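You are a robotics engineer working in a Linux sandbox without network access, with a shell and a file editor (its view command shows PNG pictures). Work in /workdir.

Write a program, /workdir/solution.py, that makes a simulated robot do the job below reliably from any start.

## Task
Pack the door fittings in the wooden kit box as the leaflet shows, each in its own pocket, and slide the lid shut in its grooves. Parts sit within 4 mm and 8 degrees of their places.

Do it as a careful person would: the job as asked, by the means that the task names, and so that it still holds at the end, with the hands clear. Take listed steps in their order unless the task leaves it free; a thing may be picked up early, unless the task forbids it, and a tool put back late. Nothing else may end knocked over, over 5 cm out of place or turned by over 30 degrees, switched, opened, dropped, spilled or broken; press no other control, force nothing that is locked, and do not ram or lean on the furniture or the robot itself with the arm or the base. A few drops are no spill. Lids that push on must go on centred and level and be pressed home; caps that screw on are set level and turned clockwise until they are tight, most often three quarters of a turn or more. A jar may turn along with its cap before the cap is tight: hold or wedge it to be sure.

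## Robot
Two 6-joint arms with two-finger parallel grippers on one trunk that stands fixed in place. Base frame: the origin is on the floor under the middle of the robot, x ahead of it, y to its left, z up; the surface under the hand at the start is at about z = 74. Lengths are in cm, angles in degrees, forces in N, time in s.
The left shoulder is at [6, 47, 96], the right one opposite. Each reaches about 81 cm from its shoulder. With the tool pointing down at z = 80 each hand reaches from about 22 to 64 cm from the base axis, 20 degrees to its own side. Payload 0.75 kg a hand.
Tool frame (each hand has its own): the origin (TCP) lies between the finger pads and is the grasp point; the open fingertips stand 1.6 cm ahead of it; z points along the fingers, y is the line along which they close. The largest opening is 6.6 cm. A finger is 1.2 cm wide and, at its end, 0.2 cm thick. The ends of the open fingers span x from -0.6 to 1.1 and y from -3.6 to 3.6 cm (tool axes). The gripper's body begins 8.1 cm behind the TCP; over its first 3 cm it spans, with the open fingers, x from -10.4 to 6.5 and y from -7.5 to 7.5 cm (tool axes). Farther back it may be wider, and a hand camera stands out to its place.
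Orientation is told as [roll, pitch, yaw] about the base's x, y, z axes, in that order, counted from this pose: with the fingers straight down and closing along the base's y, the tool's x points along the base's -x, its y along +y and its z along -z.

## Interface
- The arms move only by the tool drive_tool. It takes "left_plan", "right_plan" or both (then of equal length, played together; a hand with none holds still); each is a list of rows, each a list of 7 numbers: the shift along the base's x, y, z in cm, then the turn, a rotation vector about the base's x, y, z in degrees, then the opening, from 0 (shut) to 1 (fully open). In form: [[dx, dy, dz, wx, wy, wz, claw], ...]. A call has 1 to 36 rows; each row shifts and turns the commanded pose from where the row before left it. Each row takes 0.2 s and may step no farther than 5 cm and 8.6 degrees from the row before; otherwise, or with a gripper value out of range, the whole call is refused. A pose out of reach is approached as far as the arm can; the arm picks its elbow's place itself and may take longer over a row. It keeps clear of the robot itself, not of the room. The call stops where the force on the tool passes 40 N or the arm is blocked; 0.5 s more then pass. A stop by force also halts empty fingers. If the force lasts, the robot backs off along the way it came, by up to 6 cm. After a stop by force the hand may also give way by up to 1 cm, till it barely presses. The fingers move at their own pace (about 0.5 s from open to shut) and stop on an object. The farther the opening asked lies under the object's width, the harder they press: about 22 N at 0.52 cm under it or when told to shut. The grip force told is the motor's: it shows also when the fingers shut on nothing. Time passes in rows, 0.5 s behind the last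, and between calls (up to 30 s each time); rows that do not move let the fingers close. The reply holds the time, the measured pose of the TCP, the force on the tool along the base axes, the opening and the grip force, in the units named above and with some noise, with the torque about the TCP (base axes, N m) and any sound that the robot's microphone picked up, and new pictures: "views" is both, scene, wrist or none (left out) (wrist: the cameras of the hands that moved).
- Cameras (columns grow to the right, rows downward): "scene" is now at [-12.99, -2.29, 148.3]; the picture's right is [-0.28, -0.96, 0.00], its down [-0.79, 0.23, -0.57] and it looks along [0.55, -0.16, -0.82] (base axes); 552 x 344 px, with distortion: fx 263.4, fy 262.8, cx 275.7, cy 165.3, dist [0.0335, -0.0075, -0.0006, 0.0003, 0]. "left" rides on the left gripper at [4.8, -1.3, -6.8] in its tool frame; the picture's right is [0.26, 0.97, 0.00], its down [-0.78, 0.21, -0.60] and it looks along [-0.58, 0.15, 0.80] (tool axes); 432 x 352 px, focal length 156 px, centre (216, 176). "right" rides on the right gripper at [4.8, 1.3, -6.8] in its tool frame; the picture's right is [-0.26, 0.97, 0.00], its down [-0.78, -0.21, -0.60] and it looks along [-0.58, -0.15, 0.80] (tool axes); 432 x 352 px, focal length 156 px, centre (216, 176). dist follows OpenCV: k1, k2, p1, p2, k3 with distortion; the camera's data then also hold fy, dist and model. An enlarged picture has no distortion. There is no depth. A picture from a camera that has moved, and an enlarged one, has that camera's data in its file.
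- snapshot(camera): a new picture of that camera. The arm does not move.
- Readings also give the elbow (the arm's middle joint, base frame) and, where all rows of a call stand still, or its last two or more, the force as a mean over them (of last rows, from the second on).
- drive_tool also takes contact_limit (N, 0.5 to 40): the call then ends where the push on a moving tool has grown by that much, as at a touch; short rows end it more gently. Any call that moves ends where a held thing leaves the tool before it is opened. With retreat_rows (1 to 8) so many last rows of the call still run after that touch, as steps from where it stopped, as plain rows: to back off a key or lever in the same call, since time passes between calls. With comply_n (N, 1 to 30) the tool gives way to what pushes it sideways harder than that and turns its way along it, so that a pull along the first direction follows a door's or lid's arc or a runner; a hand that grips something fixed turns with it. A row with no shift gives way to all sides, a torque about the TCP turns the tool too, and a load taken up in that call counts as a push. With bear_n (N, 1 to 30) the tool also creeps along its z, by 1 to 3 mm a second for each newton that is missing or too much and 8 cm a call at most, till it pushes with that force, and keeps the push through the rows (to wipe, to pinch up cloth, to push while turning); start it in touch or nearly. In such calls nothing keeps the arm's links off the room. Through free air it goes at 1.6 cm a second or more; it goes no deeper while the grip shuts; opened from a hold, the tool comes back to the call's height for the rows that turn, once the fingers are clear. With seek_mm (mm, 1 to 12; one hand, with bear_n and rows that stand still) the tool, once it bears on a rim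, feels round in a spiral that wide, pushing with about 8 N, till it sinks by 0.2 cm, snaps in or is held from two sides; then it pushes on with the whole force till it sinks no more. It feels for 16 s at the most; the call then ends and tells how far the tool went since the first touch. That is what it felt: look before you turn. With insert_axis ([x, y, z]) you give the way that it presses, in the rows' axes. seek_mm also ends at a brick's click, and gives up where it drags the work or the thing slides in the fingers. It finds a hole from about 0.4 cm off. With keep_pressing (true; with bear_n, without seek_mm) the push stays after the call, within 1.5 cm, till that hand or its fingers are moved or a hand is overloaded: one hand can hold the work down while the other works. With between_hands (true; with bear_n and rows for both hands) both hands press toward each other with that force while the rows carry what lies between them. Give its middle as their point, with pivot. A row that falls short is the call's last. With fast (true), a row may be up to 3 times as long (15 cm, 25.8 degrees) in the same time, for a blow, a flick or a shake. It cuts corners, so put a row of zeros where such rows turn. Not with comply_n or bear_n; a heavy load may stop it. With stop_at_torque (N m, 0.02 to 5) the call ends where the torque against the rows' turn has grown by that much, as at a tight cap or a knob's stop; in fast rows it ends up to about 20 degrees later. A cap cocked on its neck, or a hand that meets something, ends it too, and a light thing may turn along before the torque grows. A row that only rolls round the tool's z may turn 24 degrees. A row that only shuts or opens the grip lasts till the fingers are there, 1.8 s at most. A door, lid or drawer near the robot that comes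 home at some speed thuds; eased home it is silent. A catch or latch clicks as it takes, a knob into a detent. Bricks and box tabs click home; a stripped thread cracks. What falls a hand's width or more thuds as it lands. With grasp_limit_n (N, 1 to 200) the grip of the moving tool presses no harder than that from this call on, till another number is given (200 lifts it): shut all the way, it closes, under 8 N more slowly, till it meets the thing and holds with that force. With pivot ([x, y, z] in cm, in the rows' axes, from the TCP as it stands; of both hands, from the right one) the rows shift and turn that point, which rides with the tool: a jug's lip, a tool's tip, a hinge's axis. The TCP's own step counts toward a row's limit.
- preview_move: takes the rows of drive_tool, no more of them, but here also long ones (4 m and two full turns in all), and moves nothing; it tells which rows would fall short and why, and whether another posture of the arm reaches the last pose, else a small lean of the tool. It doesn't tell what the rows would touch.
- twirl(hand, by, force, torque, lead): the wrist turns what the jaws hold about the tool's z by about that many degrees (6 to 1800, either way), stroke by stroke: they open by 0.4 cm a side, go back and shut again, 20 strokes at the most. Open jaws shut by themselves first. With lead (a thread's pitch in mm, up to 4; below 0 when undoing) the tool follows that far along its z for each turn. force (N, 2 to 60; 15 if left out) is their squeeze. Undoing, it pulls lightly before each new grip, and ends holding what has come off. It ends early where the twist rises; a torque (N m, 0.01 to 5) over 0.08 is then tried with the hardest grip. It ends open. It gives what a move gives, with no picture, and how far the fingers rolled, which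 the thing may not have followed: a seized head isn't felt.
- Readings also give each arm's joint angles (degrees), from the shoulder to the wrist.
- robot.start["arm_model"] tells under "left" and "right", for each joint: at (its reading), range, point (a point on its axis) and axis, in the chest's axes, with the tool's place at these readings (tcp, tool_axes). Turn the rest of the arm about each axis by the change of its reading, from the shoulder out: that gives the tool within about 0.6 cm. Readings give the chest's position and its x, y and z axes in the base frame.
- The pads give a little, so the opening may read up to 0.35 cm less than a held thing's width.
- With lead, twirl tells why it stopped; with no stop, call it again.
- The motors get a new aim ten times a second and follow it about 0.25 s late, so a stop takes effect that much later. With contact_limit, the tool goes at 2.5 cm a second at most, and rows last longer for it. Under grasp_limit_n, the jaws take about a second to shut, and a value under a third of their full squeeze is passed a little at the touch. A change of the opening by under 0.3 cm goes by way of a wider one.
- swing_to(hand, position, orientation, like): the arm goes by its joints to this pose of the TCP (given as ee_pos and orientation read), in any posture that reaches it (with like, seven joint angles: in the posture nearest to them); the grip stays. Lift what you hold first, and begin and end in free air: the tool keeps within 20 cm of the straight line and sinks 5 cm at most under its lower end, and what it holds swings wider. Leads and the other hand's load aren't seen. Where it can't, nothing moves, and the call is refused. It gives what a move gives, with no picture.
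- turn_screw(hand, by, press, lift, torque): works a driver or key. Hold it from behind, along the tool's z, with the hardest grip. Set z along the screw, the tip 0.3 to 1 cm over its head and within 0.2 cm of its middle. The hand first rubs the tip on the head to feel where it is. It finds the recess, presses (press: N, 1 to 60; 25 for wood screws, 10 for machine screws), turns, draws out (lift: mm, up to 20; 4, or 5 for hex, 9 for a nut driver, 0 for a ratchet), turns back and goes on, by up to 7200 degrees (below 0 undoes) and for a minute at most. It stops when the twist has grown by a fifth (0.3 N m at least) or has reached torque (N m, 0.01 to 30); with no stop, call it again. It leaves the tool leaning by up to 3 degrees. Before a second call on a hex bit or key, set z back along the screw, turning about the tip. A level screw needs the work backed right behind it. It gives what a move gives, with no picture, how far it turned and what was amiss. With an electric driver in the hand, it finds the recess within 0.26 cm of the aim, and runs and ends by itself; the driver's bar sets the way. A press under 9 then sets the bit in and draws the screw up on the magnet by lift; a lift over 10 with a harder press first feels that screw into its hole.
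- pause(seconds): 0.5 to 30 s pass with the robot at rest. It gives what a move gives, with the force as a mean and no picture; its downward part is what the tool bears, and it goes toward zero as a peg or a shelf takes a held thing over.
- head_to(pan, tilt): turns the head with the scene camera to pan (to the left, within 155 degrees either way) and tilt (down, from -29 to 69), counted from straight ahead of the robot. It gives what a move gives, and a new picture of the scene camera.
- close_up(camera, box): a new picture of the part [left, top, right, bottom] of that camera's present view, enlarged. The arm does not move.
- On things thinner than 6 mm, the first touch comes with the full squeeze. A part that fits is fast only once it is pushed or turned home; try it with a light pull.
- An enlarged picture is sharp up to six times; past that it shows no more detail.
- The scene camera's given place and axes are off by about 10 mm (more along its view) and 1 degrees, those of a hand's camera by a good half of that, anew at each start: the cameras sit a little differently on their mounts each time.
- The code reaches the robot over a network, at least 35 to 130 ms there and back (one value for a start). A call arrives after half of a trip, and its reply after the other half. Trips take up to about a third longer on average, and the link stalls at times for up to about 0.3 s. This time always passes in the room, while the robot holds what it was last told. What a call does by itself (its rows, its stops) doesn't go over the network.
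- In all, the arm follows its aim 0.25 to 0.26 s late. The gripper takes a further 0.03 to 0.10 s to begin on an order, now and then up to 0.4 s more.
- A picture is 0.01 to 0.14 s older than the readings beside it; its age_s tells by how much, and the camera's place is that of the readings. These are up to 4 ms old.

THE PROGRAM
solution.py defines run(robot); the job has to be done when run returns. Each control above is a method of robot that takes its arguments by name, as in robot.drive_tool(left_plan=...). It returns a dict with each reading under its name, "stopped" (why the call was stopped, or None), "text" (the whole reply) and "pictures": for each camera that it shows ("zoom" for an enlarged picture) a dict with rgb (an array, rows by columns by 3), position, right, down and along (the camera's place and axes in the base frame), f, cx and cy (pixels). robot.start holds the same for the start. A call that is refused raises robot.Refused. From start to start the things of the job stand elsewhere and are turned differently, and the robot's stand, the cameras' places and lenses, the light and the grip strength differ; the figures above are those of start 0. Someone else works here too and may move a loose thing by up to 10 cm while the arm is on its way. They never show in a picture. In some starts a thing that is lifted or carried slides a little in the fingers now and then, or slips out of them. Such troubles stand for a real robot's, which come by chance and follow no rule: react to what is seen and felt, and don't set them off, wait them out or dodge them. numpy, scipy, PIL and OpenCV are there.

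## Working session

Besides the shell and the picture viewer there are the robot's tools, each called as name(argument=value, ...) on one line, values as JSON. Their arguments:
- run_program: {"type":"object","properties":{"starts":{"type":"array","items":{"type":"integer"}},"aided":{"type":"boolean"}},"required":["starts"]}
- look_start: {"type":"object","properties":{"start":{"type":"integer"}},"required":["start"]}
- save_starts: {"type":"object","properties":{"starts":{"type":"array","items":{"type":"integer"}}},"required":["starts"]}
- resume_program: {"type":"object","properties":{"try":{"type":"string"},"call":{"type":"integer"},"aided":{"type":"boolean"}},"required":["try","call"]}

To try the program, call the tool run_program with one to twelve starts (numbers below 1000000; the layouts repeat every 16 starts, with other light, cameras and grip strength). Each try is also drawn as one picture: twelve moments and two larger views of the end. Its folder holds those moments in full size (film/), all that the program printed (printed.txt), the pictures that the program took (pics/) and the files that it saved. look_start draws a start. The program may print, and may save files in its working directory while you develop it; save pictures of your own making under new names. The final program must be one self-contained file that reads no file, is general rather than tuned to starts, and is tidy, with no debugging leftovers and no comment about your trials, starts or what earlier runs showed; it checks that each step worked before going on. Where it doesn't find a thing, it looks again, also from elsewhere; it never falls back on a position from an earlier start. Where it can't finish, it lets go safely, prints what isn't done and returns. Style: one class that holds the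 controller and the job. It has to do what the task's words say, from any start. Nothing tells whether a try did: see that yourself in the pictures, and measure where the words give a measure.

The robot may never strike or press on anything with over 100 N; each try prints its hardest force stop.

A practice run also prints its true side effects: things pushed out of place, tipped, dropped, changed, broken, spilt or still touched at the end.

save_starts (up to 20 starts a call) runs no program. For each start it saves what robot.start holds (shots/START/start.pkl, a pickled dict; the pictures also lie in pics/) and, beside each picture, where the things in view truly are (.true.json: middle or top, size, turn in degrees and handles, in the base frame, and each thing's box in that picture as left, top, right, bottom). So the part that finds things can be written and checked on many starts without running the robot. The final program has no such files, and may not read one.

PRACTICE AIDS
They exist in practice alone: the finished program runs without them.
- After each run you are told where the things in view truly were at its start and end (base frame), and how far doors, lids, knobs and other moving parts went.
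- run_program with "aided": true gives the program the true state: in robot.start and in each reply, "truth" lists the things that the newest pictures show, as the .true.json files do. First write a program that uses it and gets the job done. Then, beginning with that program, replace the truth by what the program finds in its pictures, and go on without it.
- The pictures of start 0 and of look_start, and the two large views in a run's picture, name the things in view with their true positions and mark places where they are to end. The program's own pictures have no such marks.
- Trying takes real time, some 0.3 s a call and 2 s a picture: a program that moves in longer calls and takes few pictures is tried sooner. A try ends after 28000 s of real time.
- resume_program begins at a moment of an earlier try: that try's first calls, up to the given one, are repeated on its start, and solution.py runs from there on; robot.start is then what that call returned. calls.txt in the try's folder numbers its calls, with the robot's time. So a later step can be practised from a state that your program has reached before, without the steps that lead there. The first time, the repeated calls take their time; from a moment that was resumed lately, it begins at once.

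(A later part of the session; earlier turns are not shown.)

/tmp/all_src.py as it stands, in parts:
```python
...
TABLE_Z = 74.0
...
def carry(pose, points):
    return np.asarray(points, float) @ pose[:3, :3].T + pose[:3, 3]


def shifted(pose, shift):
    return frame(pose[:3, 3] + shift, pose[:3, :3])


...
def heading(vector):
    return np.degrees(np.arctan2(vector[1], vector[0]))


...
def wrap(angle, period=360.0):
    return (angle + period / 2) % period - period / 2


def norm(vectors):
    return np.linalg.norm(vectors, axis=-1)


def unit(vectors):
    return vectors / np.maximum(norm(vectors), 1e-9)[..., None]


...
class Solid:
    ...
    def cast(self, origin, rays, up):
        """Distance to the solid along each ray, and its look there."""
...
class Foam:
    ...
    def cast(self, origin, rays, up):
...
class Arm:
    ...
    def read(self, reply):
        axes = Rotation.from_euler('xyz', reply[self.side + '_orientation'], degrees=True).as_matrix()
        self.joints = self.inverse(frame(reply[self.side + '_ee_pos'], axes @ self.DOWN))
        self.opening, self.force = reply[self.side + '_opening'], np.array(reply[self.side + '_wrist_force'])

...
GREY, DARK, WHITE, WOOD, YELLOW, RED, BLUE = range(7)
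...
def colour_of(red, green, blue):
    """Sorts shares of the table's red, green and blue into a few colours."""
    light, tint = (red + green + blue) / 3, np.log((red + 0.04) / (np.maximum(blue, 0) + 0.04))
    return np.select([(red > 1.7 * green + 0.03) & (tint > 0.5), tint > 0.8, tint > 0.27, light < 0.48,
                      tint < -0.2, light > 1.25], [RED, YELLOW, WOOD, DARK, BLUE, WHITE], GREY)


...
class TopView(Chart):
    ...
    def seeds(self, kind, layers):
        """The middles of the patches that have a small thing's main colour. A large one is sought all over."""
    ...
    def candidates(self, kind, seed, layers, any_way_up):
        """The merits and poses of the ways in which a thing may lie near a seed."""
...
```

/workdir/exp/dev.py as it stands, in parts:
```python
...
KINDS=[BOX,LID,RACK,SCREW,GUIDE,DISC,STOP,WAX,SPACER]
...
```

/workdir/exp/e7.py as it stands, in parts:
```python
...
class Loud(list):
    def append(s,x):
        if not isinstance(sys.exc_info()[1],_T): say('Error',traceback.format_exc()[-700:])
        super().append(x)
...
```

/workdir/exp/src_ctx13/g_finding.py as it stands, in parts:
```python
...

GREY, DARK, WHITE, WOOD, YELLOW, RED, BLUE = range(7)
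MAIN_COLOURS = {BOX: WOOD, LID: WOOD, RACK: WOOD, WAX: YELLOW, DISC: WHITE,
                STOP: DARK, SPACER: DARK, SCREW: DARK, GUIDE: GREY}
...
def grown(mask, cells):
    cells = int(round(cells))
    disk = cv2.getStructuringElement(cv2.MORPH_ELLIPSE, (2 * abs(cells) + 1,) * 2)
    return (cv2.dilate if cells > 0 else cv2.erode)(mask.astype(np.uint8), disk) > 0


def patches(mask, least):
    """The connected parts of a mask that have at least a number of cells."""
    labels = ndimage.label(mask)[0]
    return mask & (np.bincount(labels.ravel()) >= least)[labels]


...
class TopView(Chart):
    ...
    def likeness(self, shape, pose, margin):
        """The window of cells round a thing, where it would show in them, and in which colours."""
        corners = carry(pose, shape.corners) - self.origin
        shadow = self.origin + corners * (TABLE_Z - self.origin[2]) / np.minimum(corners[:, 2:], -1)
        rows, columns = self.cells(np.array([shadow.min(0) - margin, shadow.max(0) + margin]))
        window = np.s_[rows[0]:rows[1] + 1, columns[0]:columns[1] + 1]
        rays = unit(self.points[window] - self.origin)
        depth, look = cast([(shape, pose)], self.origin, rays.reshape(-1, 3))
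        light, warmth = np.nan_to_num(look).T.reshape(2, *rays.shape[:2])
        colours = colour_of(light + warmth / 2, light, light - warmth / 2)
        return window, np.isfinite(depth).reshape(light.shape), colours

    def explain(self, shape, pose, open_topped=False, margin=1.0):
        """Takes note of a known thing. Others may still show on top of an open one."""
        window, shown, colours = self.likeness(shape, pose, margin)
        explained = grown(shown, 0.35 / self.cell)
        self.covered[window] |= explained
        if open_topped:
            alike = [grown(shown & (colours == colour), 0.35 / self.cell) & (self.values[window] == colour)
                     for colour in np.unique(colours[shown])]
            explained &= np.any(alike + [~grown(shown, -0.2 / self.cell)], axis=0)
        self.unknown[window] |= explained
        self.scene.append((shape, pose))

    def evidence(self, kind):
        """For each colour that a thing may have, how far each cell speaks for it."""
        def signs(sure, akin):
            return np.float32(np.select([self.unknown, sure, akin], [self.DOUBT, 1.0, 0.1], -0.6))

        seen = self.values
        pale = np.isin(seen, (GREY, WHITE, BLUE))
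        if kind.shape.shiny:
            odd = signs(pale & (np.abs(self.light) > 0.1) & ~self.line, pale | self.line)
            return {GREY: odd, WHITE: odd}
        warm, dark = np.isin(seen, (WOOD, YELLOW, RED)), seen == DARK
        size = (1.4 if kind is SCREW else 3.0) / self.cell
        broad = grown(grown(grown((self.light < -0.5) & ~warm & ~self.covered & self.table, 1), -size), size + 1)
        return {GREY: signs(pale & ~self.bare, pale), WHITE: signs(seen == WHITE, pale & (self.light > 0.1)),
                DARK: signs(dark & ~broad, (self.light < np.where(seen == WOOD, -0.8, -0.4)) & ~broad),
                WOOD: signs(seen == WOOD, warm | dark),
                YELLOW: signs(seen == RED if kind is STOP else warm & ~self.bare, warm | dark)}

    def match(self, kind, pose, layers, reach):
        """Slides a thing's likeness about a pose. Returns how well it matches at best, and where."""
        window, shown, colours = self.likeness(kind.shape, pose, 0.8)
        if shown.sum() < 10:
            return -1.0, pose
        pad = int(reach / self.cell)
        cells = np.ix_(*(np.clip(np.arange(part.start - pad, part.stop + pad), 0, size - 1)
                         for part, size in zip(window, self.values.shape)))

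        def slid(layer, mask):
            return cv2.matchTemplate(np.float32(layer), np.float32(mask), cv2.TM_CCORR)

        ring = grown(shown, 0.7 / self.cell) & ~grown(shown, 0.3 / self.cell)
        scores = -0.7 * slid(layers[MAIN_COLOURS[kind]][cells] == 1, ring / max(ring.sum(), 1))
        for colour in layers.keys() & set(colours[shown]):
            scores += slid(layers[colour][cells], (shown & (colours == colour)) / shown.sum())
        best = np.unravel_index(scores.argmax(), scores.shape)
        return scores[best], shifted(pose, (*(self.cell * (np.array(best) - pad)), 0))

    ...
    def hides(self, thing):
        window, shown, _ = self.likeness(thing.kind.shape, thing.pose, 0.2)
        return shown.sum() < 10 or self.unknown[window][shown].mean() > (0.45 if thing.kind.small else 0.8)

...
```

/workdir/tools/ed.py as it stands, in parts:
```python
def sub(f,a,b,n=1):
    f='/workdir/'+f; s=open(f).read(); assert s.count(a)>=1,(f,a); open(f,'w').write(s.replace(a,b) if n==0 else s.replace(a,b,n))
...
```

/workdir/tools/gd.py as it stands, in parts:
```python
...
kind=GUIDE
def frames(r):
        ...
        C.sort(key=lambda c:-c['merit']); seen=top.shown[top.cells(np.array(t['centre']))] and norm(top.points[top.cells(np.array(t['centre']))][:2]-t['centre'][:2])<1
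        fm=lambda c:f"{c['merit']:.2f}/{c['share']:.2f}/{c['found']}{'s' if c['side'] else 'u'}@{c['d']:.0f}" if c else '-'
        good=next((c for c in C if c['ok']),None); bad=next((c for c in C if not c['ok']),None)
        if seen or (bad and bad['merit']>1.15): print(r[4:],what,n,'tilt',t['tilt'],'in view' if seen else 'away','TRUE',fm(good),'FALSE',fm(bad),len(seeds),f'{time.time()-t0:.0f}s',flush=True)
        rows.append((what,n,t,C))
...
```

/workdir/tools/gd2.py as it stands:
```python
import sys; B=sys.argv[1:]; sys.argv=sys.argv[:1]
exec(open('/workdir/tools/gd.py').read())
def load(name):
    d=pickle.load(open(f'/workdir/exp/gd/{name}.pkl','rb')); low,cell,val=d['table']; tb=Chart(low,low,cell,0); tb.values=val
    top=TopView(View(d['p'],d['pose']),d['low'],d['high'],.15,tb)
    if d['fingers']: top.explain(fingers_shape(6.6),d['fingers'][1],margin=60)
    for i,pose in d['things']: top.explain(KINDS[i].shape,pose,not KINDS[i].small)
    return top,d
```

View /tmp/a.png

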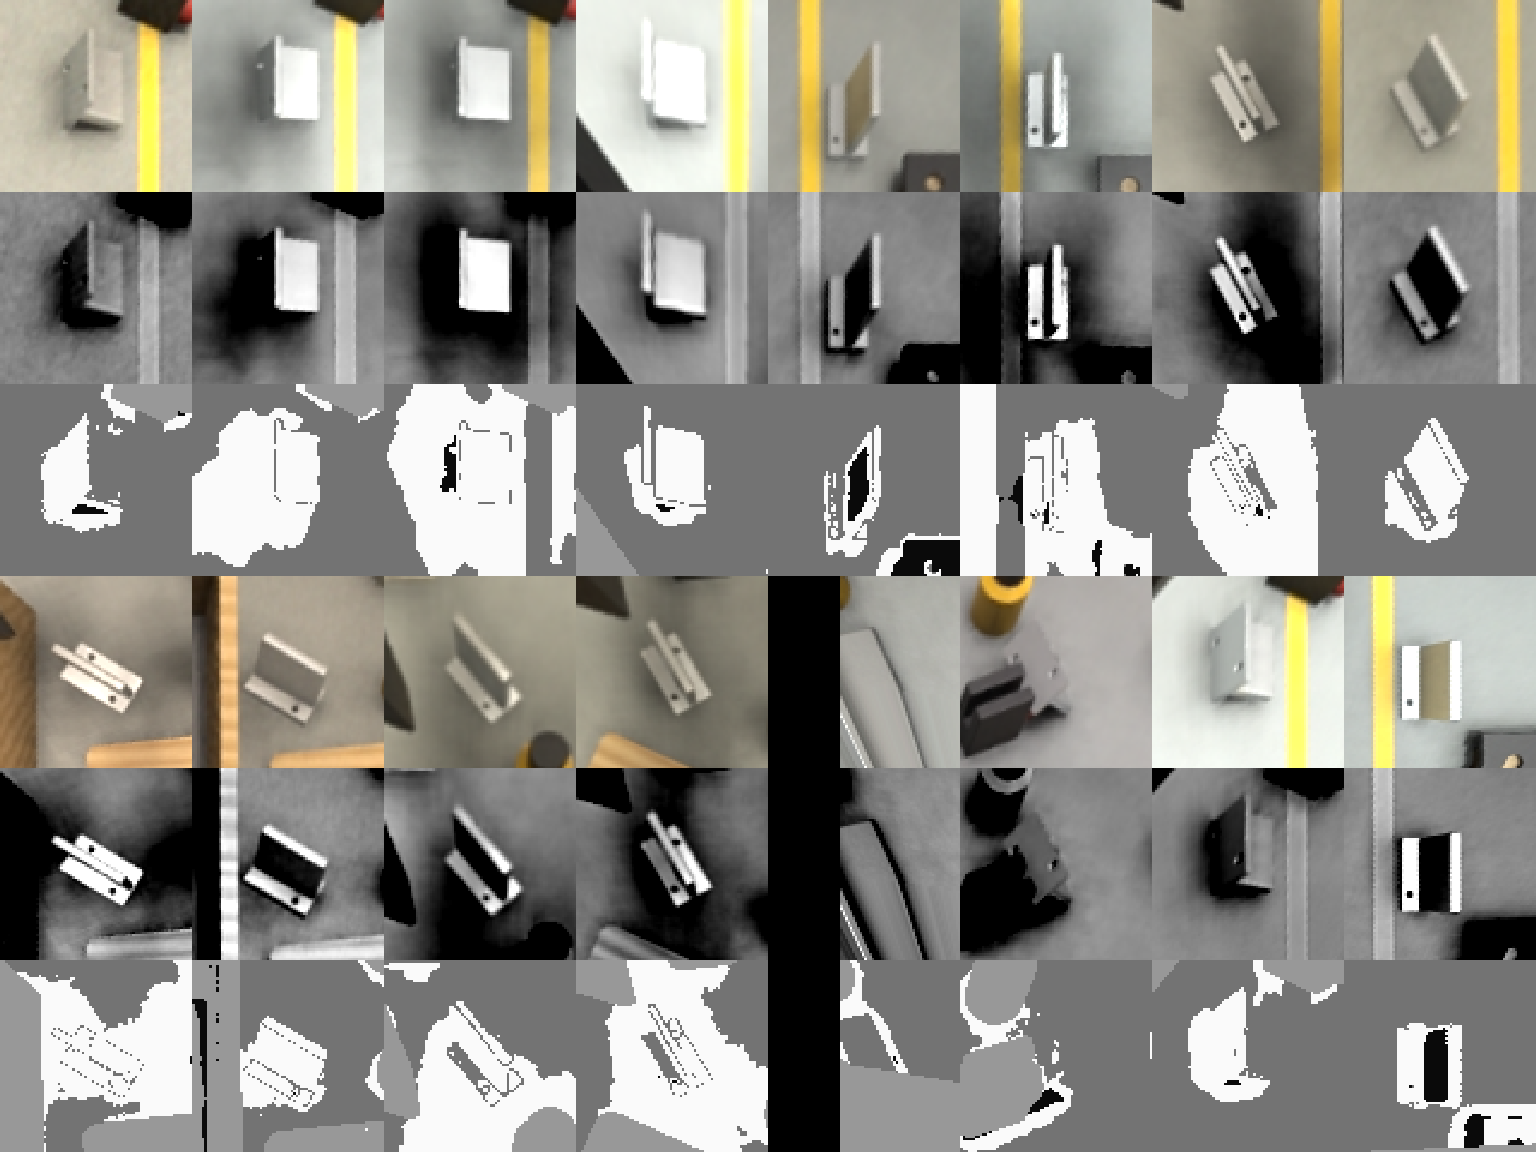

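```bash
cd /workdir && sed -n 33,147p src/d_vision.py; grep -n "def cast" -A22 src/b_shapes.py
```

```text
        return part

    def project(self, points):
        local = carry(inv(self.pose), points)
        xy = local[..., :2] / np.maximum(local[..., 2:], 0.05)
        if self.dist is not None:
            square = np.minimum((xy ** 2).sum(-1, keepdims=True), 4)
            xy = xy * (1 + self.dist[0] * square + self.dist[1] * square ** 2)
        return xy * self.focal + self.centre

    def rays(self, pixels):
        xy = seen = (np.asarray(pixels, float) - self.centre) / self.focal
        for _ in range(0 if self.dist is None else 4):
            square = (xy ** 2).sum(-1, keepdims=True)
            xy = seen / (1 + self.dist[0] * square + self.dist[1] * square ** 2)
        return unit(np.concatenate([xy, np.ones_like(xy[..., :1])], -1) @ self.pose[:3, :3].T)

    def on_plane(self, pixels, z):
        rays = self.rays(pixels)
        return self.pose[:3, 3] + rays * ((z - self.pose[2, 3]) / np.minimum(rays[..., 2:], -0.01))

    def inside(self, pixels, margin=0.0):
        return ((pixels > margin) & (pixels < self.size - margin)).all(-1)

    def sample(self, pixels, image=None):
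        image = self.channels if image is None else image
        places = (np.asarray(pixels) - 0.5).astype(np.float32)
        return cv2.remap(image, places[..., 0], places[..., 1], cv2.INTER_LINEAR, borderMode=cv2.BORDER_REPLICATE)

    def redrawn(self, focal, size):
        """The picture as a centred lens without distortion would show it. What it does not cover is zero."""
        lenses = [np.array([[fx, 0, cx - 0.5], [0, fy, cy - 0.5], [0, 0, 1]])
                  for fx, fy, cx, cy in ((*self.focal, *self.centre), (focal, focal, *size / 2))]
        dist = np.zeros(5) if self.dist is None else np.array(self.dist, float)
        maps = cv2.initUndistortRectifyMap(lenses[0], dist, None, lenses[1], size.tolist(), cv2.CV_32FC1)
        return cv2.remap(self.rgb + 0.01, *maps, cv2.INTER_LINEAR)

    def slopes(self, blur):
        """Changes of both channels to the right and downward, against the brightness nearby."""
        soft = cv2.GaussianBlur(self.channels, (0, 0), blur)
        size = 2 * int(1.5 * blur + 1) + 1
        scale = (cv2.dilate(soft[..., 0], np.ones((size, size))) + 6)[..., None] / (2.5 * blur + 1)
        return np.dstack([np.gradient(soft, axis=1) / scale, np.gradient(soft, axis=0) / scale])


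class Outline:
    """The edge points of a shape that should show in a view, and the contrast across each."""

    def __init__(self, view, shape, pose, others, most=900):
        self.view, self.shiny = view, shape.shiny
        origin = view.pose[:3, 3]
        points, ways = carry(pose, shape.points), shape.ways @ pose[:3, :3].T
        pixels = view.project(points)
        along = view.project(points + 0.01 * ways) - pixels
        ahead = (points - origin) @ view.pose[:3, 2]
        keep = np.flatnonzero(view.inside(pixels, 3) & (ahead > 1.5)
                              & (norm(along) * ahead > 0.003 * view.focal[0]))
        pixels, across = pixels[keep], unit(along[keep]) @ np.array([[0, 1], [-1, 0]])
        probe = np.maximum(1.4, 0.06 * view.focal[0] / ahead[keep, None]) * across
        rays = view.rays(np.vstack([pixels + k * probe for k in (-1, 1, 0, -0.35, 0.35)]))
        depth, look = cast([(shape, pose)] + list(others), origin, rays)
        before, after, _, just_before, just_after = look.reshape(5, -1, 2)
        scale = np.maximum(before[:, :1], after[:, :1]) + 0.08
        contrast, sharp = (after - before) / scale, (just_after - just_before) / scale
        shown = depth.reshape(5, -1)[2] > norm(points[keep] - origin) - 0.12
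        with np.errstate(invalid='ignore'):
            plain = (norm(contrast) > 0.24) & (norm(after - before) > 0.2)
            good = np.flatnonzero(shown & plain & (norm(sharp - contrast) < 0.5 * norm(contrast)))
        if len(good) > most:
            good = good[np.linspace(0, len(good) - 1, most).astype(int)]
        self.index = keep[good]
        self.points, self.across, self.contrast = shape.points[self.index], across[good], contrast[good]

    def motion(self, pose):
        """The pixels of the points, and how they move with each of the six parts of a nudge."""
        pixels = self.view.project(carry(pose, self.points))
        moved = [self.view.project(carry(nudged(pose, 0.01 * step), self.points)) for step in np.eye(6)]
        return pixels, (np.stack(moved, -1) - pixels[..., None]) / 0.01

    def agreement(self, change):
        """How well changes of the two channels, one row for each point, match the contrast expected."""
        if self.shiny:
            return np.abs(change[..., 0]) / 0.25
        way = unit(self.contrast)[:, None]
        along = (change * way).sum(-1)
        aside = np.abs(change[..., 0] * way[..., 1] - change[..., 1] * way[..., 0])
        return (along - 0.4 * aside) / np.minimum(norm(self.contrast), 0.6)[:, None]

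    def scores(self, pose, steps, slopes):
        """How well each of many nudges of the pose lays the points on edges of the picture."""
        pixels, motion = self.motion(pose)
        seen = self.view.sample(pixels[:, None] + (motion @ steps.T).transpose(0, 2, 1), slopes)
        change = seen[..., :2] * self.across[:, None, :1] + seen[..., 2:] * self.across[:, None, 1:]
        return np.clip(self.agreement(change), -0.2, 0.7).sum(0)

    def search(self, pixels, reach):
        """For each point, the way across to the best edge within reach pixels, and its strength."""
        offsets = np.arange(-2 * np.ceil(reach) - 3, 2 * np.ceil(reach) + 4) / 2
        line = pixels[:, None] + offsets[:, None] * self.across[:, None]
        side = 0.8 * self.across[:, None, ::-1] * [1, -1]
        profile = (self.view.sample(line) + self.view.sample(line + side) + self.view.sample(line - side)) / 3
        change = (profile[:, 4:] - profile[:, :-4]) / (profile[..., 0].max(1) + 6)[:, None, None]
        match = self.agreement(change)
        if self.shiny:
            match -= 1.5 * np.median(match)
        before, middle, after = match[:, :-2], match[:, 1:-1], match[:, 2:]
        offsets = offsets[3:-3]
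        merit = np.sqrt(np.clip(middle, 0, 1)) * np.exp(-0.6 * (offsets / reach) ** 2)
        merit[(middle < before) | (middle < after)] = 0
        each, best = np.arange(len(pixels)), merit.argmax(1)
        before, middle, after = before[each, best], middle[each, best], after[each, best]
        fine = np.clip(0.25 * (after - before) / np.maximum(2 * middle - before - after, 1e-6), -0.25, 0.25)
        return offsets[best] + fine, np.where(merit[each, best] > 0, np.clip(middle, 0, 1), 0)


28:    def cast(self, origin, rays, up):
29-        """Distance to the solid along each ray, and its look there."""
30-        depth, look = np.full(len(rays), np.inf), np.zeros((len(rays), 2))
31-        to_middle = self.middle - origin
32-        near = np.flatnonzero(to_middle @ to_middle - (rays @ to_middle) ** 2 < self.radius ** 2)
33-        if len(near):
34-            slope = rays[near] @ self.planes[:, :3].T
35-            slope[np.abs(slope) < 1e-9] = 1e-9
36-            reach = -(self.planes[:, :3] @ origin + self.planes[:, 3]) / slope
37-            entry = np.where(slope < 0, reach, -np.inf)
38-            first, last = entry.max(1), np.where(slope > 0, reach, np.inf).min(1)
39-            depth[near] = np.where((first < last) & (last > 0), np.maximum(first, 0), np.inf)
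40-            facing = np.clip(self.planes[entry.argmax(1), :3] @ up, 0, 1)
41-            look[near] = np.outer(SIDE_SHADE + (1 - SIDE_SHADE) * facing, self.look)
42-        return depth, look
43-
44-    def tops(self, pose, spots):
45-        """The height of the solid's upper face over each spot of the table, or zero."""
46-        normals = self.planes[:, :3] @ pose[:3, :3].T
47-        rises = np.where(np.abs(normals[:, 2]) < 1e-4, 1e-4, normals[:, 2])
48-        levels = (normals @ pose[:3, 3] - self.planes[:, 3] - spots @ normals[:, :2].T) / rises
49-        upper, lower = levels[:, rises > 0].min(1), levels[:, rises < 0].max(1)
50-        return np.where(upper >= lower, upper, 0)
--
82:    def cast(self, origin, rays, up):
83-        fall = np.maximum(-rays[:, 2], 1e-6)
84-        entry = (origin[2] - self.top) / fall
85-        over = (np.abs(origin[:2] + rays[:, :2] * entry[:, None]) < self.half).all(1)
86-        depth, look = np.where(over, entry, np.inf), np.tile(LOOKS['foam'], (len(rays), 1))
87-        sunk = np.flatnonzero(over)
88-        sunk = sunk[self.floor_at(origin + rays[sunk] * entry[sunk, None]) < self.top - 0.01]
89-        if len(sunk):
90-            heights = np.linspace(self.top, self.bottom - 0.01, 41)
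91-            reach = (origin[2] - heights) / fall[sunk, None]
92-            floors = self.floor_at(origin + rays[sunk, None] * reach[..., None])
93-            step, each = np.maximum((heights < floors).argmax(1), 1), np.arange(len(sunk))
94-            wall = floors[each, step] > floors[each, step - 1] + 0.01
95-            depth[sunk] = reach[each, step]
96-            look[sunk] *= np.where(wall, 0.35, 0.9)[:, None]
97-            look[sunk[~wall & (floors[each, step] < self.bottom + 0.01)]] = 0.85 * np.array(LOOKS['wood'])
98-        return depth, look
99-
100-
101-class Shape:
102-    """A rigid thing made of pieces, with points along its edges to be matched in pictures.
103-
104-    The edges of bare pieces are not matched. A shiny thing may look lighter or darker than its ground.
--
113:def cast(scene, origin, rays):
114-    """What rays from one point meet first in a scene, a list of (shape, pose)."""
115-    depth, look = np.full(len(rays), np.inf), np.tile(LOOKS['table'], (len(rays), 1))
116-    for shape, pose in scene:
117-        own_origin, own_rays = carry(inv(pose), origin), rays @ pose[:3, :3]
118-        for piece in shape.pieces:
119-            reach, seen = piece.cast(own_origin, own_rays, pose[2, :3])
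120-            nearer = reach < depth
121-            depth[nearer], look[nearer] = reach[nearer], seen[nearer]
122-    return depth, look
```

```bash
cd /workdir && cat > tools/gd3.py <<'E'
exec(open('/workdir/tools/gd2.py').read())
PAR=dict(t=.02,hp=.4,bl=.15,seed=.22,wc=.3)
def edges(light,cell):
    light=np.float32(light)
    down,right=np.gradient(light-cv2.GaussianBlur(light,(0,0),PAR['hp']/cell))
    d=np.dstack([down**2-right**2,2*down*right])
    return d/(norm(d)+PAR['t']**2)[...,None]
class Top2(TopView):
    def likeness(self, shape, pose, margin):
        corners = carry(pose, shape.corners) - self.origin
        shadow = self.origin + corners * (TABLE_Z - self.origin[2]) / np.minimum(corners[:, 2:], -1)
        rows, columns = self.cells(np.array([shadow.min(0) - margin, shadow.max(0) + margin]))
        window = np.s_[rows[0]:rows[1] + 1, columns[0]:columns[1] + 1]
        rays = unit(self.points[window] - self.origin)
        depth, look = cast([(shape, pose)], self.origin, rays.reshape(-1, 3))
        light, warmth = np.nan_to_num(look).T.reshape(2, *rays.shape[:2]); self._l=light
        colours = colour_of(light + warmth / 2, light, light - warmth / 2)
        return window, np.isfinite(depth).reshape(light.shape), colours
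    def evidence(self,kind):
        if not kind.shape.shiny: return super().evidence(kind)
        pale=np.isin(self.values,(GREY,WHITE,BLUE))
        e=edges(self.light,self.cell)*(pale&~self.unknown&~self.line)[...,None]
        return {'e':cv2.GaussianBlur(e,(0,0),PAR['bl']/self.cell),GREY:np.float32(norm(e)>.6),'bad':np.float32(np.isin(self.values,(DARK,YELLOW,RED))&~self.unknown&~self.line)}
    def match(self,kind,pose,layers,reach):
        if not kind.shape.shiny: return super().match(kind,pose,layers,reach)
        window,shown,colours=self.likeness(kind.shape,pose,.8)
        if shown.sum()<10: return -1.,pose
        pad=int(reach/self.cell)
        cells=np.ix_(*(np.clip(np.arange(part.start-pad,part.stop+pad),0,size-1) for part,size in zip(window,self.values.shape)))
        down,right=np.gradient(cv2.GaussianBlur(np.float32(self._l),(0,0),.6)); T=np.dstack([down**2-right**2,2*down*right]); T/=(norm(T)+.03**2)[...,None]
        s=1.5*cv2.matchTemplate(np.float32(layers['e'][cells]),np.float32(T/norm(T).sum()),cv2.TM_CCORR)-cv2.matchTemplate(layers['bad'][cells],np.float32(shown/shown.sum()),cv2.TM_CCORR)
        best=np.unravel_index(s.argmax(),s.shape)
        return s[best],shifted(pose,(*(self.cell*(np.array(best)-pad)),0))
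def run(names,new=True,show=True):
    global TopView
    T0=TopView; R=[]
    for n in names:
        if new: TopView=Top2
        top,d=load(n); TopView=T0; t=d['t']; t0=time.time(); layers=top.evidence(kind); C=[]; seeds=top.seeds(kind,layers)
        for seed in seeds:
            for merit,pose in top.candidates(kind,tuple(seed),layers,True):
                f=LAST[tuple(pose[:3,3])]; dist=norm(pose[:3,3]-t['centre']); side=pose[2,2]<.5; p=pose[:3,3]
                yawok=abs(wrap(heading(pose[:3,1])-t['yaw']-90,180))<20 or side
                doubt=.035*(max(d['border']-6-p[1],0)+max(p[0]-72,0))
                C.append(dict(merit=merit-doubt,share=f.share,found=f.found,d=dist,ok=dist<1.2 and side==(t['tilt']>50) and yawok,side=side,p=p))
        C.sort(key=lambda c:-c['merit']); cc=np.array(t['centre']); seen=top.shown[top.cells(cc)] and norm(top.points[top.cells(cc)][:2]-cc[:2])<1 and not top.covered[top.cells(cc)]
        fm=lambda c:f"{c['merit']:.2f}/{c['share']:.2f}/{c['found']}{'s' if c['side'] else 'u'}@{c['d']:.0f}" if c else '-'
        good=next((c for c in C if c['ok']),None); bad=next((c for c in C if not c['ok']),None)
        if show: print(n,d['what'][0],t['tilt'],'in' if seen else 'away','T',fm(good),'F',fm(bad),len(seeds),f'{time.time()-t0:.0f}s',flush=True)
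if B: run(B)
E
python3 tools/gd3.py 134_168 134_162 134_205 134_521 132_170 132_164 133_211 133_217 > /tmp/g1.txt 2>&1 & python3 tools/gd3.py 135_145 135_151 130_171 130_198 131_181 131_187 134_219 132_190 131_226 134_526 >/tmp/g2.txt 2>&1; wait; cat /tmp/g1.txt /tmp/g2.txt
```

```text
134_168 o 107 in T 0.92/0.43/76s@1 F 0.98/0.47/84s@66 30 9s
134_162 h 107 in T 1.57/0.82/112s@1 F - 5 2s
134_205 h 107 in T 1.79/0.96/120s@1 F 0.98/0.47/75s@12 5 2s
134_521 h 107 in T 1.25/0.54/97s@1 F 0.90/0.52/105s@12 7 2s
132_170 o 0 in T 1.31/0.57/123u@0 F 0.91/0.67/77s@40 23 8s
132_164 h 0 in T 1.69/0.89/204u@1 F 1.12/0.81/101s@2 6 2s
133_211 h 0 in T 1.58/0.90/184u@0 F 1.05/0.56/91s@13 7 2s
133_217 o 0 in T 1.32/0.54/132u@0 F 1.02/0.48/104s@1 21 5s
135_145 h 0 in T 1.66/0.98/154u@0 F 1.06/0.54/76s@1 3 1s
135_151 o 0 in T 1.27/0.52/133u@0 F 1.05/0.51/126s@1 34 9s
130_171 h 0 in T 1.52/0.72/142u@0 F 1.05/0.66/109s@1 4 2s
130_198 h 0 in T 1.58/0.86/190u@0 F 0.95/0.48/67s@1 2 1s
131_181 h 137 in T 1.04/0.62/68s@1 F 0.97/0.59/77s@18 11 4s
131_187 o 137 in T - F 0.76/0.53/62s@49 20 5s
134_219 h 107 in T 0.96/0.49/70s@1 F 0.77/0.56/9s@10 2 1s
132_190 h 0 in T 1.67/0.80/207u@1 F 1.25/0.68/63s@1 5 2s
131_226 h 137 away T - F 0.61/0.46/109s@30 9 2s
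134_526 h 107 away T - F 0.92/0.42/85s@63 5 1s
```

```bash
cd /workdir && ls -d runs/0[23]*/dbg/log.pkl | wc -l; cat > /tmp/mk2.py <<'E'
import sys; RUNS=sys.argv[1:]; sys.argv=sys.argv[:1]
exec(open('/workdir/tools/gd.py').read())
for r in RUNS:
  try:
    c=0
    for what,n,k,top,t in frames(r):
        if what=='over' and c>=2: continue
        c+=1
        v=top.view; p={a:b for a,b in v.picture.items() if a!='rgb'}; p['rgb']=np.uint8(v.rgb)
        if t: pickle.dump(dict(what=what,p=p,pose=v.pose,low=top.low,high=top.low+.15*np.array(top.values.shape)-.01,table=(k.table.low,k.table.cell,k.table.values),border=k.border,
          things=[(KINDS.index(x.kind),x.pose) for x in k.things],fingers=None if what=='over' else (6.6,top.scene[0][1]),t=t),open(f'/workdir/exp/gd/x{r[:3]}{r[9:]}_{n:03d}.pkl','wb'))
        if c>=2: break
  except Exception as e: print(r,repr(e)[:80])
E
R=$(ls -d runs/0[23]*/dbg/log.pkl | cut -d/ -f2 | grep -v -E "^02[0-5]"); echo $R | wc -w; python3 /tmp/mk2.py $(echo $R | tr ' ' '\n' | awk 'NR%2') & python3 /tmp/mk2.py $(echo $R | tr ' ' '\n' | awk 'NR%2==0'); wait; ls exp/gd | wc -l; du -sh exp/gd
```

```text
87
75
030_start29 KeyError(60)
237
925M	exp/gd
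```

```bash
cd /workdir && df -h /workdir | tail -1; cat > /tmp/e.py <<'E'
exec(open('/workdir/tools/ed.py').read())
f='src/g_finding.py'
sub(f,'''def patches(mask, least):''','''def edges_of(light, faint):
    """Where the light changes by more than a faint step: vectors of nearly unit length, at twice the edge's angle."""
    down, right = np.gradient(np.float32(light))
    doubled = np.dstack([down ** 2 - right ** 2, 2 * down * right])
    return doubled / (norm(doubled) + faint ** 2)[..., None]


def patches(mask, least):''')
sub(f,'''        """The window of cells round a thing, where it would show in them, and in which colours."""''','''        """The window of cells round a thing, where it would show in them, in which colours and how light."""''')
sub(f,'''        return window, np.isfinite(depth).reshape(light.shape), colours
''','''        return window, np.isfinite(depth).reshape(light.shape), colours, light
''')
sub(f,'''        window, shown, colours = self.likeness(shape, pose, margin)''','''        window, shown, colours, _ = self.likeness(shape, pose, margin)''')
sub(f,'''        window, shown, _ = self.likeness(thing.kind.shape, thing.pose, 0.2)''','''        window, shown, *_ = self.likeness(thing.kind.shape, thing.pose, 0.2)''')
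sub(f,'''        window, shown, colours = self.likeness(kind.shape, pose, 0.8)''','''        window, shown, colours, light = self.likeness(kind.shape, pose, 0.8)''')
sub(f,'''        """For each colour that a thing may have, how far each cell speaks for it."""''','''        """For each colour that a thing may have, how far each cell speaks for it.

        Bare metal is as grey as the table, so it is known by its sharp edges.
        """''')
sub(f,'''            odd = signs(pale & (np.abs(self.light) > 0.1) & ~self.line, pale | self.line)
            return {GREY: odd, WHITE: odd}
''','''            fresh = ~self.unknown & ~self.line
            edges = edges_of(self.light - cv2.GaussianBlur(self.light, (0, 0), 0.4 / self.cell), 0.02)
            edges *= (pale & fresh)[..., None]
            return {GREY: np.select([norm(edges) > 0.6, fresh & np.isin(seen, (DARK, YELLOW, RED))], [1, -1]),
                    EDGES: cv2.GaussianBlur(edges, (0, 0), 1)}
''')
sub(f,'''        ring = grown(shown, 0.7 / self.cell) & ~grown(shown, 0.3 / self.cell)
        scores = -0.7 * slid(layers[MAIN_COLOURS[kind]][cells] == 1, ring / max(ring.sum(), 1))
        for colour in layers.keys() & set(colours[shown]):
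            scores += slid(layers[colour][cells], (shown & (colours == colour)) / shown.sum())
''','''        main = layers[MAIN_COLOURS[kind]][cells]
        if kind.shape.shiny:
            edges = edges_of(cv2.GaussianBlur(light, (0, 0), 0.6), 0.03)
            scores = slid(layers[EDGES][cells], 1.8 * edges / norm(edges).sum()) - slid(main < 0, shown / shown.sum())
        else:
            ring = grown(shown, 0.7 / self.cell) & ~grown(shown, 0.3 / self.cell)
            scores = -0.7 * slid(main == 1, ring / max(ring.sum(), 1))
            for colour in layers.keys() & set(colours[shown]):
                scores += slid(layers[colour][cells], (shown & (colours == colour)) / shown.sum())
''')
sub(f,'GREY, DARK, WHITE, WOOD, YELLOW, RED, BLUE = range(7)','GREY, DARK, WHITE, WOOD, YELLOW, RED, BLUE, EDGES = range(8)')
E
python3 /tmp/e.py; grep -n likeness src/*.py | wc -l; python3 tools/build.py exp/dev.py exp/e7.py; cat tools/dev.py | head -8; sed -i 's/^if B: run(B)/if B: run(B,False)/' tools/gd3.py
N=$(ls exp/gd | sed 's/.pkl//' | grep -v ^x); timeout 560 python3 tools/gd3.py $(echo $N | tr ' ' '\n' | awk 'NR%2') > /tmp/g1.txt 2>&1 & timeout 560 python3 tools/gd3.py $(echo $N | tr ' ' '\n' | awk 'NR%2==0') >/tmp/g2.txt 2>&1; wait; cat /tmp/g1.txt /tmp/g2.txt | sort | awk '{printf "%s%s", $0, (NR%2?" | ":"\n")}'
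```

```text
/dev/vda        252G   39G   43G  48% /
5
2676 lines
import sys, glob, json, pickle, os, time
sys.path.insert(0,'/workdir')
open('/tmp/all_src.py','w').write(_s:=''.join(open(_f).read() for _f in sorted(glob.glob('/workdir/src/[a-z]_*.py'))))
exec(compile(_s,'/tmp/all_src.py','exec'),globals())
np.set_printoptions(suppress=True,precision=2,linewidth=170)
def loadpic(f):
    c=json.load(open(f[:-4]+'.json')); c['rgb']=cv2.imread(f)[:,:,::-1]; return c
def draw(view,items,sc=2,gain=1.0,im=None):
130_034 o 0 in T 1.72/0.74/154u@0 F 1.22/0.54/135s@1 24 8s | 130_085 o 0 in T 1.69/0.72/150u@0 F 1.24/0.56/140s@1 15 5s
130_171 h 0 in T 1.68/0.72/142u@0 F 1.13/0.66/109s@1 4 1s | 130_177 o 0 in T 1.71/0.75/157u@0 F 1.26/0.57/141s@1 14 5s
130_198 h 0 in T 1.72/0.86/190u@0 F 1.06/0.48/67s@1 2 1s | 130_204 o 0 in T 1.64/0.69/172u@0 F 1.23/0.57/142s@1 15 6s
131_034 o 0 in T 1.52/0.78/178u@0 F 0.85/0.48/81s@2 19 6s | 131_045 o 0 in T 1.51/0.78/178u@0 F 0.85/0.49/82s@2 17 4s
131_075 o 0 in T 1.59/0.73/177u@1 F 1.17/0.61/129s@1 22 6s | 131_181 h 137 in T 1.14/0.62/68s@1 F 1.06/0.59/77s@18 11 4s
131_187 o 137 in T - F 0.83/0.42/60s@67 20 5s | 131_189 h 137 away T - F - 1 0s
131_190 h 137 away T - F 1.03/0.54/96s@30 4 1s | 131_226 h 137 away T - F 0.74/0.46/109s@30 9 2s
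131_245 h 137 away T - F 0.79/0.52/37s@29 1 0s | 131_252 h 137 in T 0.62/0.45/41s@1 F - 2 0s
131_276 o 137 in T - F 0.83/0.43/61s@67 19 5s | 131_329 o 107 in T 1.73/0.79/179s@1 F 1.04/0.53/102u@1 18 5s
131_390 o 107 in T 1.72/0.77/177s@1 F 1.10/0.59/113u@1 18 4s | 131_438 o 107 in T 1.72/0.77/177s@1 F 1.03/0.52/100u@1 18 5s
132_034 o 0 in T 1.37/0.63/162u@0 F 1.06/0.73/38s@49 22 7s | 132_076 o 0 in T 1.35/0.61/157u@0 F 0.98/0.66/31s@50 23 8s
132_164 h 0 in T 1.86/0.89/204u@1 F 1.20/0.81/101s@2 6 2s | 132_170 o 0 in T 1.46/0.57/123u@0 F 0.96/0.67/77s@40 23 8s
132_172 h 0 away T - F 0.71/0.41/34s@35 1 0s | 132_173 h 0 in T 1.86/0.81/209u@1 F 1.46/0.79/73s@1 5 1s
132_180 h 0 away T - F 0.92/0.62/96u@36 2 1s | 132_187 o 0 in T 1.44/0.57/123u@0 F 0.92/0.48/83s@81 25 9s
132_189 h 0 away T - F - 1 0s | 132_190 h 0 in T 1.84/0.80/207u@1 F 1.37/0.68/63s@1 5 2s
132_191 h 0 in T 1.49/0.62/162u@1 F 0.99/0.57/127s@2 6 2s | 133_034 o 0 in T 1.73/0.77/169u@0 F 0.99/0.73/49s@71 25 8s
133_065 o 0 in T 1.52/0.68/158u@0 F 1.00/0.48/46s@2 19 7s | 133_132 o 0 in T 1.53/0.68/160u@0 F 1.00/0.54/46s@2 21 7s
133_211 h 0 in T 1.73/0.90/184u@0 F 1.17/0.56/91s@13 7 3s | 133_217 o 0 in T 1.48/0.54/132u@0 F 1.13/0.48/104s@1 21 7s
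133_224 h 0 in T 1.65/0.70/174u@0 F 1.24/0.53/111s@1 5 2s | 133_230 o 0 in T 1.47/0.51/125u@0 F 1.11/0.44/96s@1 18 6s
134_162 h 107 in T 1.73/0.82/112s@1 F - 5 2s | 134_168 o 107 in T 1.03/0.43/76s@1 F 1.09/0.47/84s@66 30 10s
134_177 h 107 away T - F - 0 0s | 134_185 h 107 away T - F - 0 0s
134_190 h 107 away T - F 1.26/1.00/27s@35 2 0s | 134_199 h 107 away T - F - 0 0s
134_200 h 107 away T 1.49/0.94/50s@1 F 1.03/0.67/31s@2 2 1s | 134_205 h 107 in T 1.98/0.96/120s@1 F 1.11/0.47/75s@12 5 2s
134_219 h 107 in T 1.07/0.49/70s@1 F 0.82/0.56/9s@10 2 1s | 134_227 h 107 away T - F - 0 0s
134_228 h 107 away T 1.45/0.94/46s@1 F 1.01/0.69/31s@2 2 1s | 134_229 h 107 in T 1.54/0.64/115s@1 F 1.11/0.52/108s@12 6 2s
134_234 h 107 in T 1.56/0.69/125s@1 F 1.22/0.50/48s@12 5 1s | 134_297 o 107 in T - F 1.00/0.41/73s@66 35 12s
134_519 h 107 away T - F - 0 0s | 134_520 h 107 away T 1.51/0.98/51s@1 F 1.52/0.43/102s@36 4 2s
134_521 h 107 in T 1.40/0.54/97s@1 F 1.02/0.52/105s@12 7 2s | 134_522 h 107 away T - F 0.93/0.48/110s@32 1 0s
134_523 h 107 away T - F 0.60/0.45/46s@23 6 2s | 134_525 h 107 away T - F - 0 0s
134_526 h 107 away T - F 1.03/0.42/85s@63 5 1s | 134_531 h 107 away T - F 1.27/0.93/54s@66 10 3s
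134_539 h 107 away T - F - 0 0s | 134_540 h 107 away T 1.40/0.94/45s@1 F 0.83/0.57/55u@1 3 1s
134_541 h 107 in T 1.38/0.54/97s@1 F 0.94/0.52/107s@12 7 2s | 134_542 h 107 away T - F 1.50/0.43/95s@43 3 1s
134_543 h 107 away T - F 0.59/0.46/47s@23 8 3s | 134_545 h 107 away T - F - 0 0s
134_546 h 107 away T - F 0.95/0.68/56s@61 5 2s | 134_547 h 107 away T - F - 1 0s
134_561 h 107 away T - F - 0 0s | 134_567 o 107 in T - F 0.92/0.44/33s@42 26 8s
134_572 h 107 in T 1.87/0.82/117s@1 F 1.17/0.48/78s@12 4 1s | 134_580 h 107 away T - F - 0 0s
134_581 h 107 away T 1.42/0.92/45s@1 F 1.11/0.65/28s@1 4 1s | 134_582 h 107 in T 1.41/0.55/100s@1 F 1.03/0.53/110s@12 6 2s
134_590 h 107 in T 1.47/0.62/111s@1 F 1.08/0.56/53s@12 4 1s | 134_598 h 107 away T - F - 0 0s
134_599 h 107 away T 1.45/0.96/47s@1 F 0.98/0.67/30s@2 2 1s | 134_600 h 107 in T 1.39/0.56/101s@1 F 0.94/0.53/109s@12 6 2s
134_601 h 107 away T - F 1.45/0.51/121s@52 5 1s | 134_602 h 107 away T - F 0.58/0.47/48s@23 7 2s
134_604 h 107 away T - F - 0 0s | 134_605 h 107 away T - F 0.95/0.53/120s@61 5 2s
134_606 h 107 away T - F 0.85/0.41/28s@75 5 2s | 134_614 o 107 in T - F 0.91/0.49/124s@43 32 10s
134_616 h 107 away T - F - 0 0s | 134_617 h 107 away T 1.48/0.94/46s@1 F 0.92/0.60/30s@2 3 1s
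134_618 h 107 in T 1.36/0.52/94s@1 F 0.94/0.52/107s@12 7 2s | 135_034 o 0 in T 1.52/0.55/141u@0 F 1.39/0.78/66s@2 44 14s
135_064 o 0 in T 1.51/0.55/141u@0 F 1.37/0.76/64s@2 35 11s | 135_145 h 0 in T 1.79/0.98/154u@0 F 1.17/0.54/76s@1 3 1s
135_151 o 0 in T 1.42/0.52/133u@0 F 1.17/0.51/126s@1 34 12s | 135_157 h 0 away T - F 0.89/0.60/86u@28 2 1s
135_164 o 0 in T 1.43/0.52/134u@0 F 1.20/0.53/132s@1 34 12s | 
```

```bash
cd /workdir && N=$(ls exp/gd | sed 's/.pkl//' | grep ^x); timeout 575 python3 tools/gd3.py $(echo $N | tr ' ' '\n' | awk 'NR%2') > /tmp/g1.txt 2>&1 & timeout 575 python3 tools/gd3.py $(echo $N | tr ' ' '\n' | awk 'NR%2==0') >/tmp/g2.txt 2>&1; wait; cat /tmp/g1.txt /tmp/g2.txt | wc -l; cat /tmp/g1.txt /tmp/g2.txt | sort | awk '{split($6,a,"/"); split($8,b,"/"); if (a[1]+0<1.35 || a[1]-b[1]<0.15) print}'; cat /tmp/g1.txt /tmp/g2.txt | awk '{split($6,a,"/"); print a[1]}' | sort -n | awk '{v[NR]=$1} END{print v[int(NR*.1)],v[int(NR*.5)],v[int(NR*.9)]}'
```

```text
87
x0264_032 o 0 in T 1.33/0.59/157u@0 F 1.07/0.75/21s@48 21 7s
x0264_073 o 0 in T 1.34/0.59/158u@0 F 1.01/0.70/82s@37 25 9s
x02810_032 o 0 in T 1.60/0.72/211u@0 F 1.50/0.73/198s@1 43 13s
x02810_054 o 0 in T 1.59/0.73/214u@0 F 1.50/0.76/205s@1 35 12s
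x03038_038 o 0 in T - F 1.73/0.81/183u@2 39 8s
x03248_032 o 0 in T 1.33/0.58/156u@0 F 1.02/0.69/33s@55 27 9s
x03248_043 o 0 in T 1.33/0.58/157u@0 F 0.98/0.64/18s@54 36 13s
x03252_032 o 0 in T 1.29/0.53/146u@0 F 0.99/0.67/18s@48 24 9s
1.36 1.61 1.77
```

```bash
cd /workdir; grep -B7 -A1 "do not get round the floor guide" runs/041_start130/out.txt | cut -c1-170; echo; grep -B4 "missed the floor guide" runs/041_start134/out.txt | cut -c1-170; echo; grep -B8 "missed the wall spacer" runs/041_start135/out.txt | cut -c1-170; echo;  grep -B6 "wall spacer is not where" runs/041_start133/out.txt runs/041_start134/out.txt -h | cut -c1-170; python3 - <<'E'
import pickle
for r,ns in (('041_start134',(585,586)),):
    log=pickle.load(open(f'/workdir/runs/{r}/dbg/log.pkl','rb'))
    for n,name,kw,rep in log:
        if n in ns: print(n,rep['right_ee_pos'],rep['right_orientation'],rep['right_opening'],[(t['centre'],t['yaw'],t['tilt']) for t in rep.get('truth') or [] if 'guide' in t['name']])
E
```

```text
[162 406]     fit 162_282_screw 0.71 94 [ 0.33  0.12 -0.1  -0.18 -0.29 -1.73]
[162 406]     fit 162_283_screw 0.72 81 [ 0.01  0.14 -0.06 -0.13 -0.04 -1.5 ]
[162 406]     fit 162_284_screw 0.60 77 [ 0.29  0.28 -0.08 -0.03 -0.55 -0.17]
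[162 406]   inspect coach screw seated True TRUE [-0.08  0.02  0.  ] yaw 0 tilt 0
[162 406] CK 162 pack
[166 424]     fit 166_285_guide 0.73 130 [-0.16  0.06  0.1  -0.1  -0.18  0.35]
[168 428]   settle miss(tool) [0.97 0.26 0.57] [-0.17  1.05 -0.19]
[168 428] TROUBLE the fingers do not get round the floor guide in ['pack', 'take', 'g', 'grip']
[171 435]   search floor guide lacking 1

[578 1620] CK 578 pack
[582 1649]   search floor guide lacking 0
[584 1657]     fit 584_4005_guide 0.53 74 [ 0.06 -0.07 -0.06 -0.13  0.13  1.52]
[585 1660]   settle miss(tool) [ 0.   -0.15  0.07] [ 0.09  0.12 -0.12]
[586 1662] TROUBLE the fingers missed the floor guide in ['pack', 'take', 'g', 'grip']

[341 802]   search box lacking 0
[341 802]   search lid lacking 0
[341 802] stock lid:0.2 box:0.3 spacer:0.3 spacer:0.2 spacer:0.2 spacer:13.9[32.65  7.59 77.3 ] lacking []
[341 802]   recover 
[341 802] CK 341 pack
[343 813]     fit 343_773_spacer 0.73 79 [-0.17 -0.69 -0.27  0.23  4.12  0.25]
[343 813]     fit 343_774_spacer 0.26 21 [ 1.77  0.91  0.08 -8.5   0.93 -1.23]
[344 816]   settle miss(tool) [ 0.02 -0.09 -0.01] [-0.25 -0.17  0.19]
[345 817] TROUBLE the fingers missed the wall spacer in ['pack', 'take', 'g', 'grip']

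[436 944]     fit 436_663_box 0.95 852 [ 0.   -0.01  0.17  0.21 -0.09 -0.08]
[437 944]     fit 437_664_spacer 0.95 59 [-0.01 -0.01 -0.05  0.29 -0.39 -0.  ]
[437 944]   sits True [ 0.01 -0.01 -0.05] 0
[437 944]   inspect wall spacer seated True TRUE [ 0.01 -0.04 -0.05] yaw -26 tilt 0
[437 944] CK 437 pack
[439 949]     fit 439_665_spacer 0.21 14 [-0.59 -0.2  -0.02 -0.04 -0.01  0.  ]
[439 949] TROUBLE the wall spacer is not where it was in ['pack', 'take', 'examine', 'sight']
--
[406 1135]     fit 406_2407_spacer 0.54 36 [-0.01  1.1  -0.04 -0.26  2.99  0.48]
[406 1135]     fit 406_2408_spacer 0.39 38 [-0.09 -0.88  0.53  1.72  4.45  0.63]
[410 1152]     fit 410_2409_spacer 0.62 39 [-0.19  0.76 -0.46  0.51  0.15  0.4 ]
[410 1152]     fit 410_2410_spacer 0.78 77 [-0.18  0.72 -0.37  0.71  6.56  0.44]
[414 1168]     fit 414_2411_spacer 0.48 21 [ 0.12 -0.26 -0.02 -0.08  0.19 -0.3 ]
[414 1168]     fit 414_2412_spacer 0.45 25 [ 0.14 -0.15 -0.09  1.27  3.35 -0.33]
[414 1168] TROUBLE the wall spacer is not where it was in ['pack', 'take', 'examine', 'sight']
585 [38.04, -39.82, 76.21] [1.9, -4.8, 86.6] 6.09 [([47.2, -34.5, 74.8], 90.0, 107)]
586 [38.07, -39.82, 76.2] [1.8, -4.7, 86.7] 0.0 [([47.2, -34.5, 74.8], 90.0, 107)]
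```

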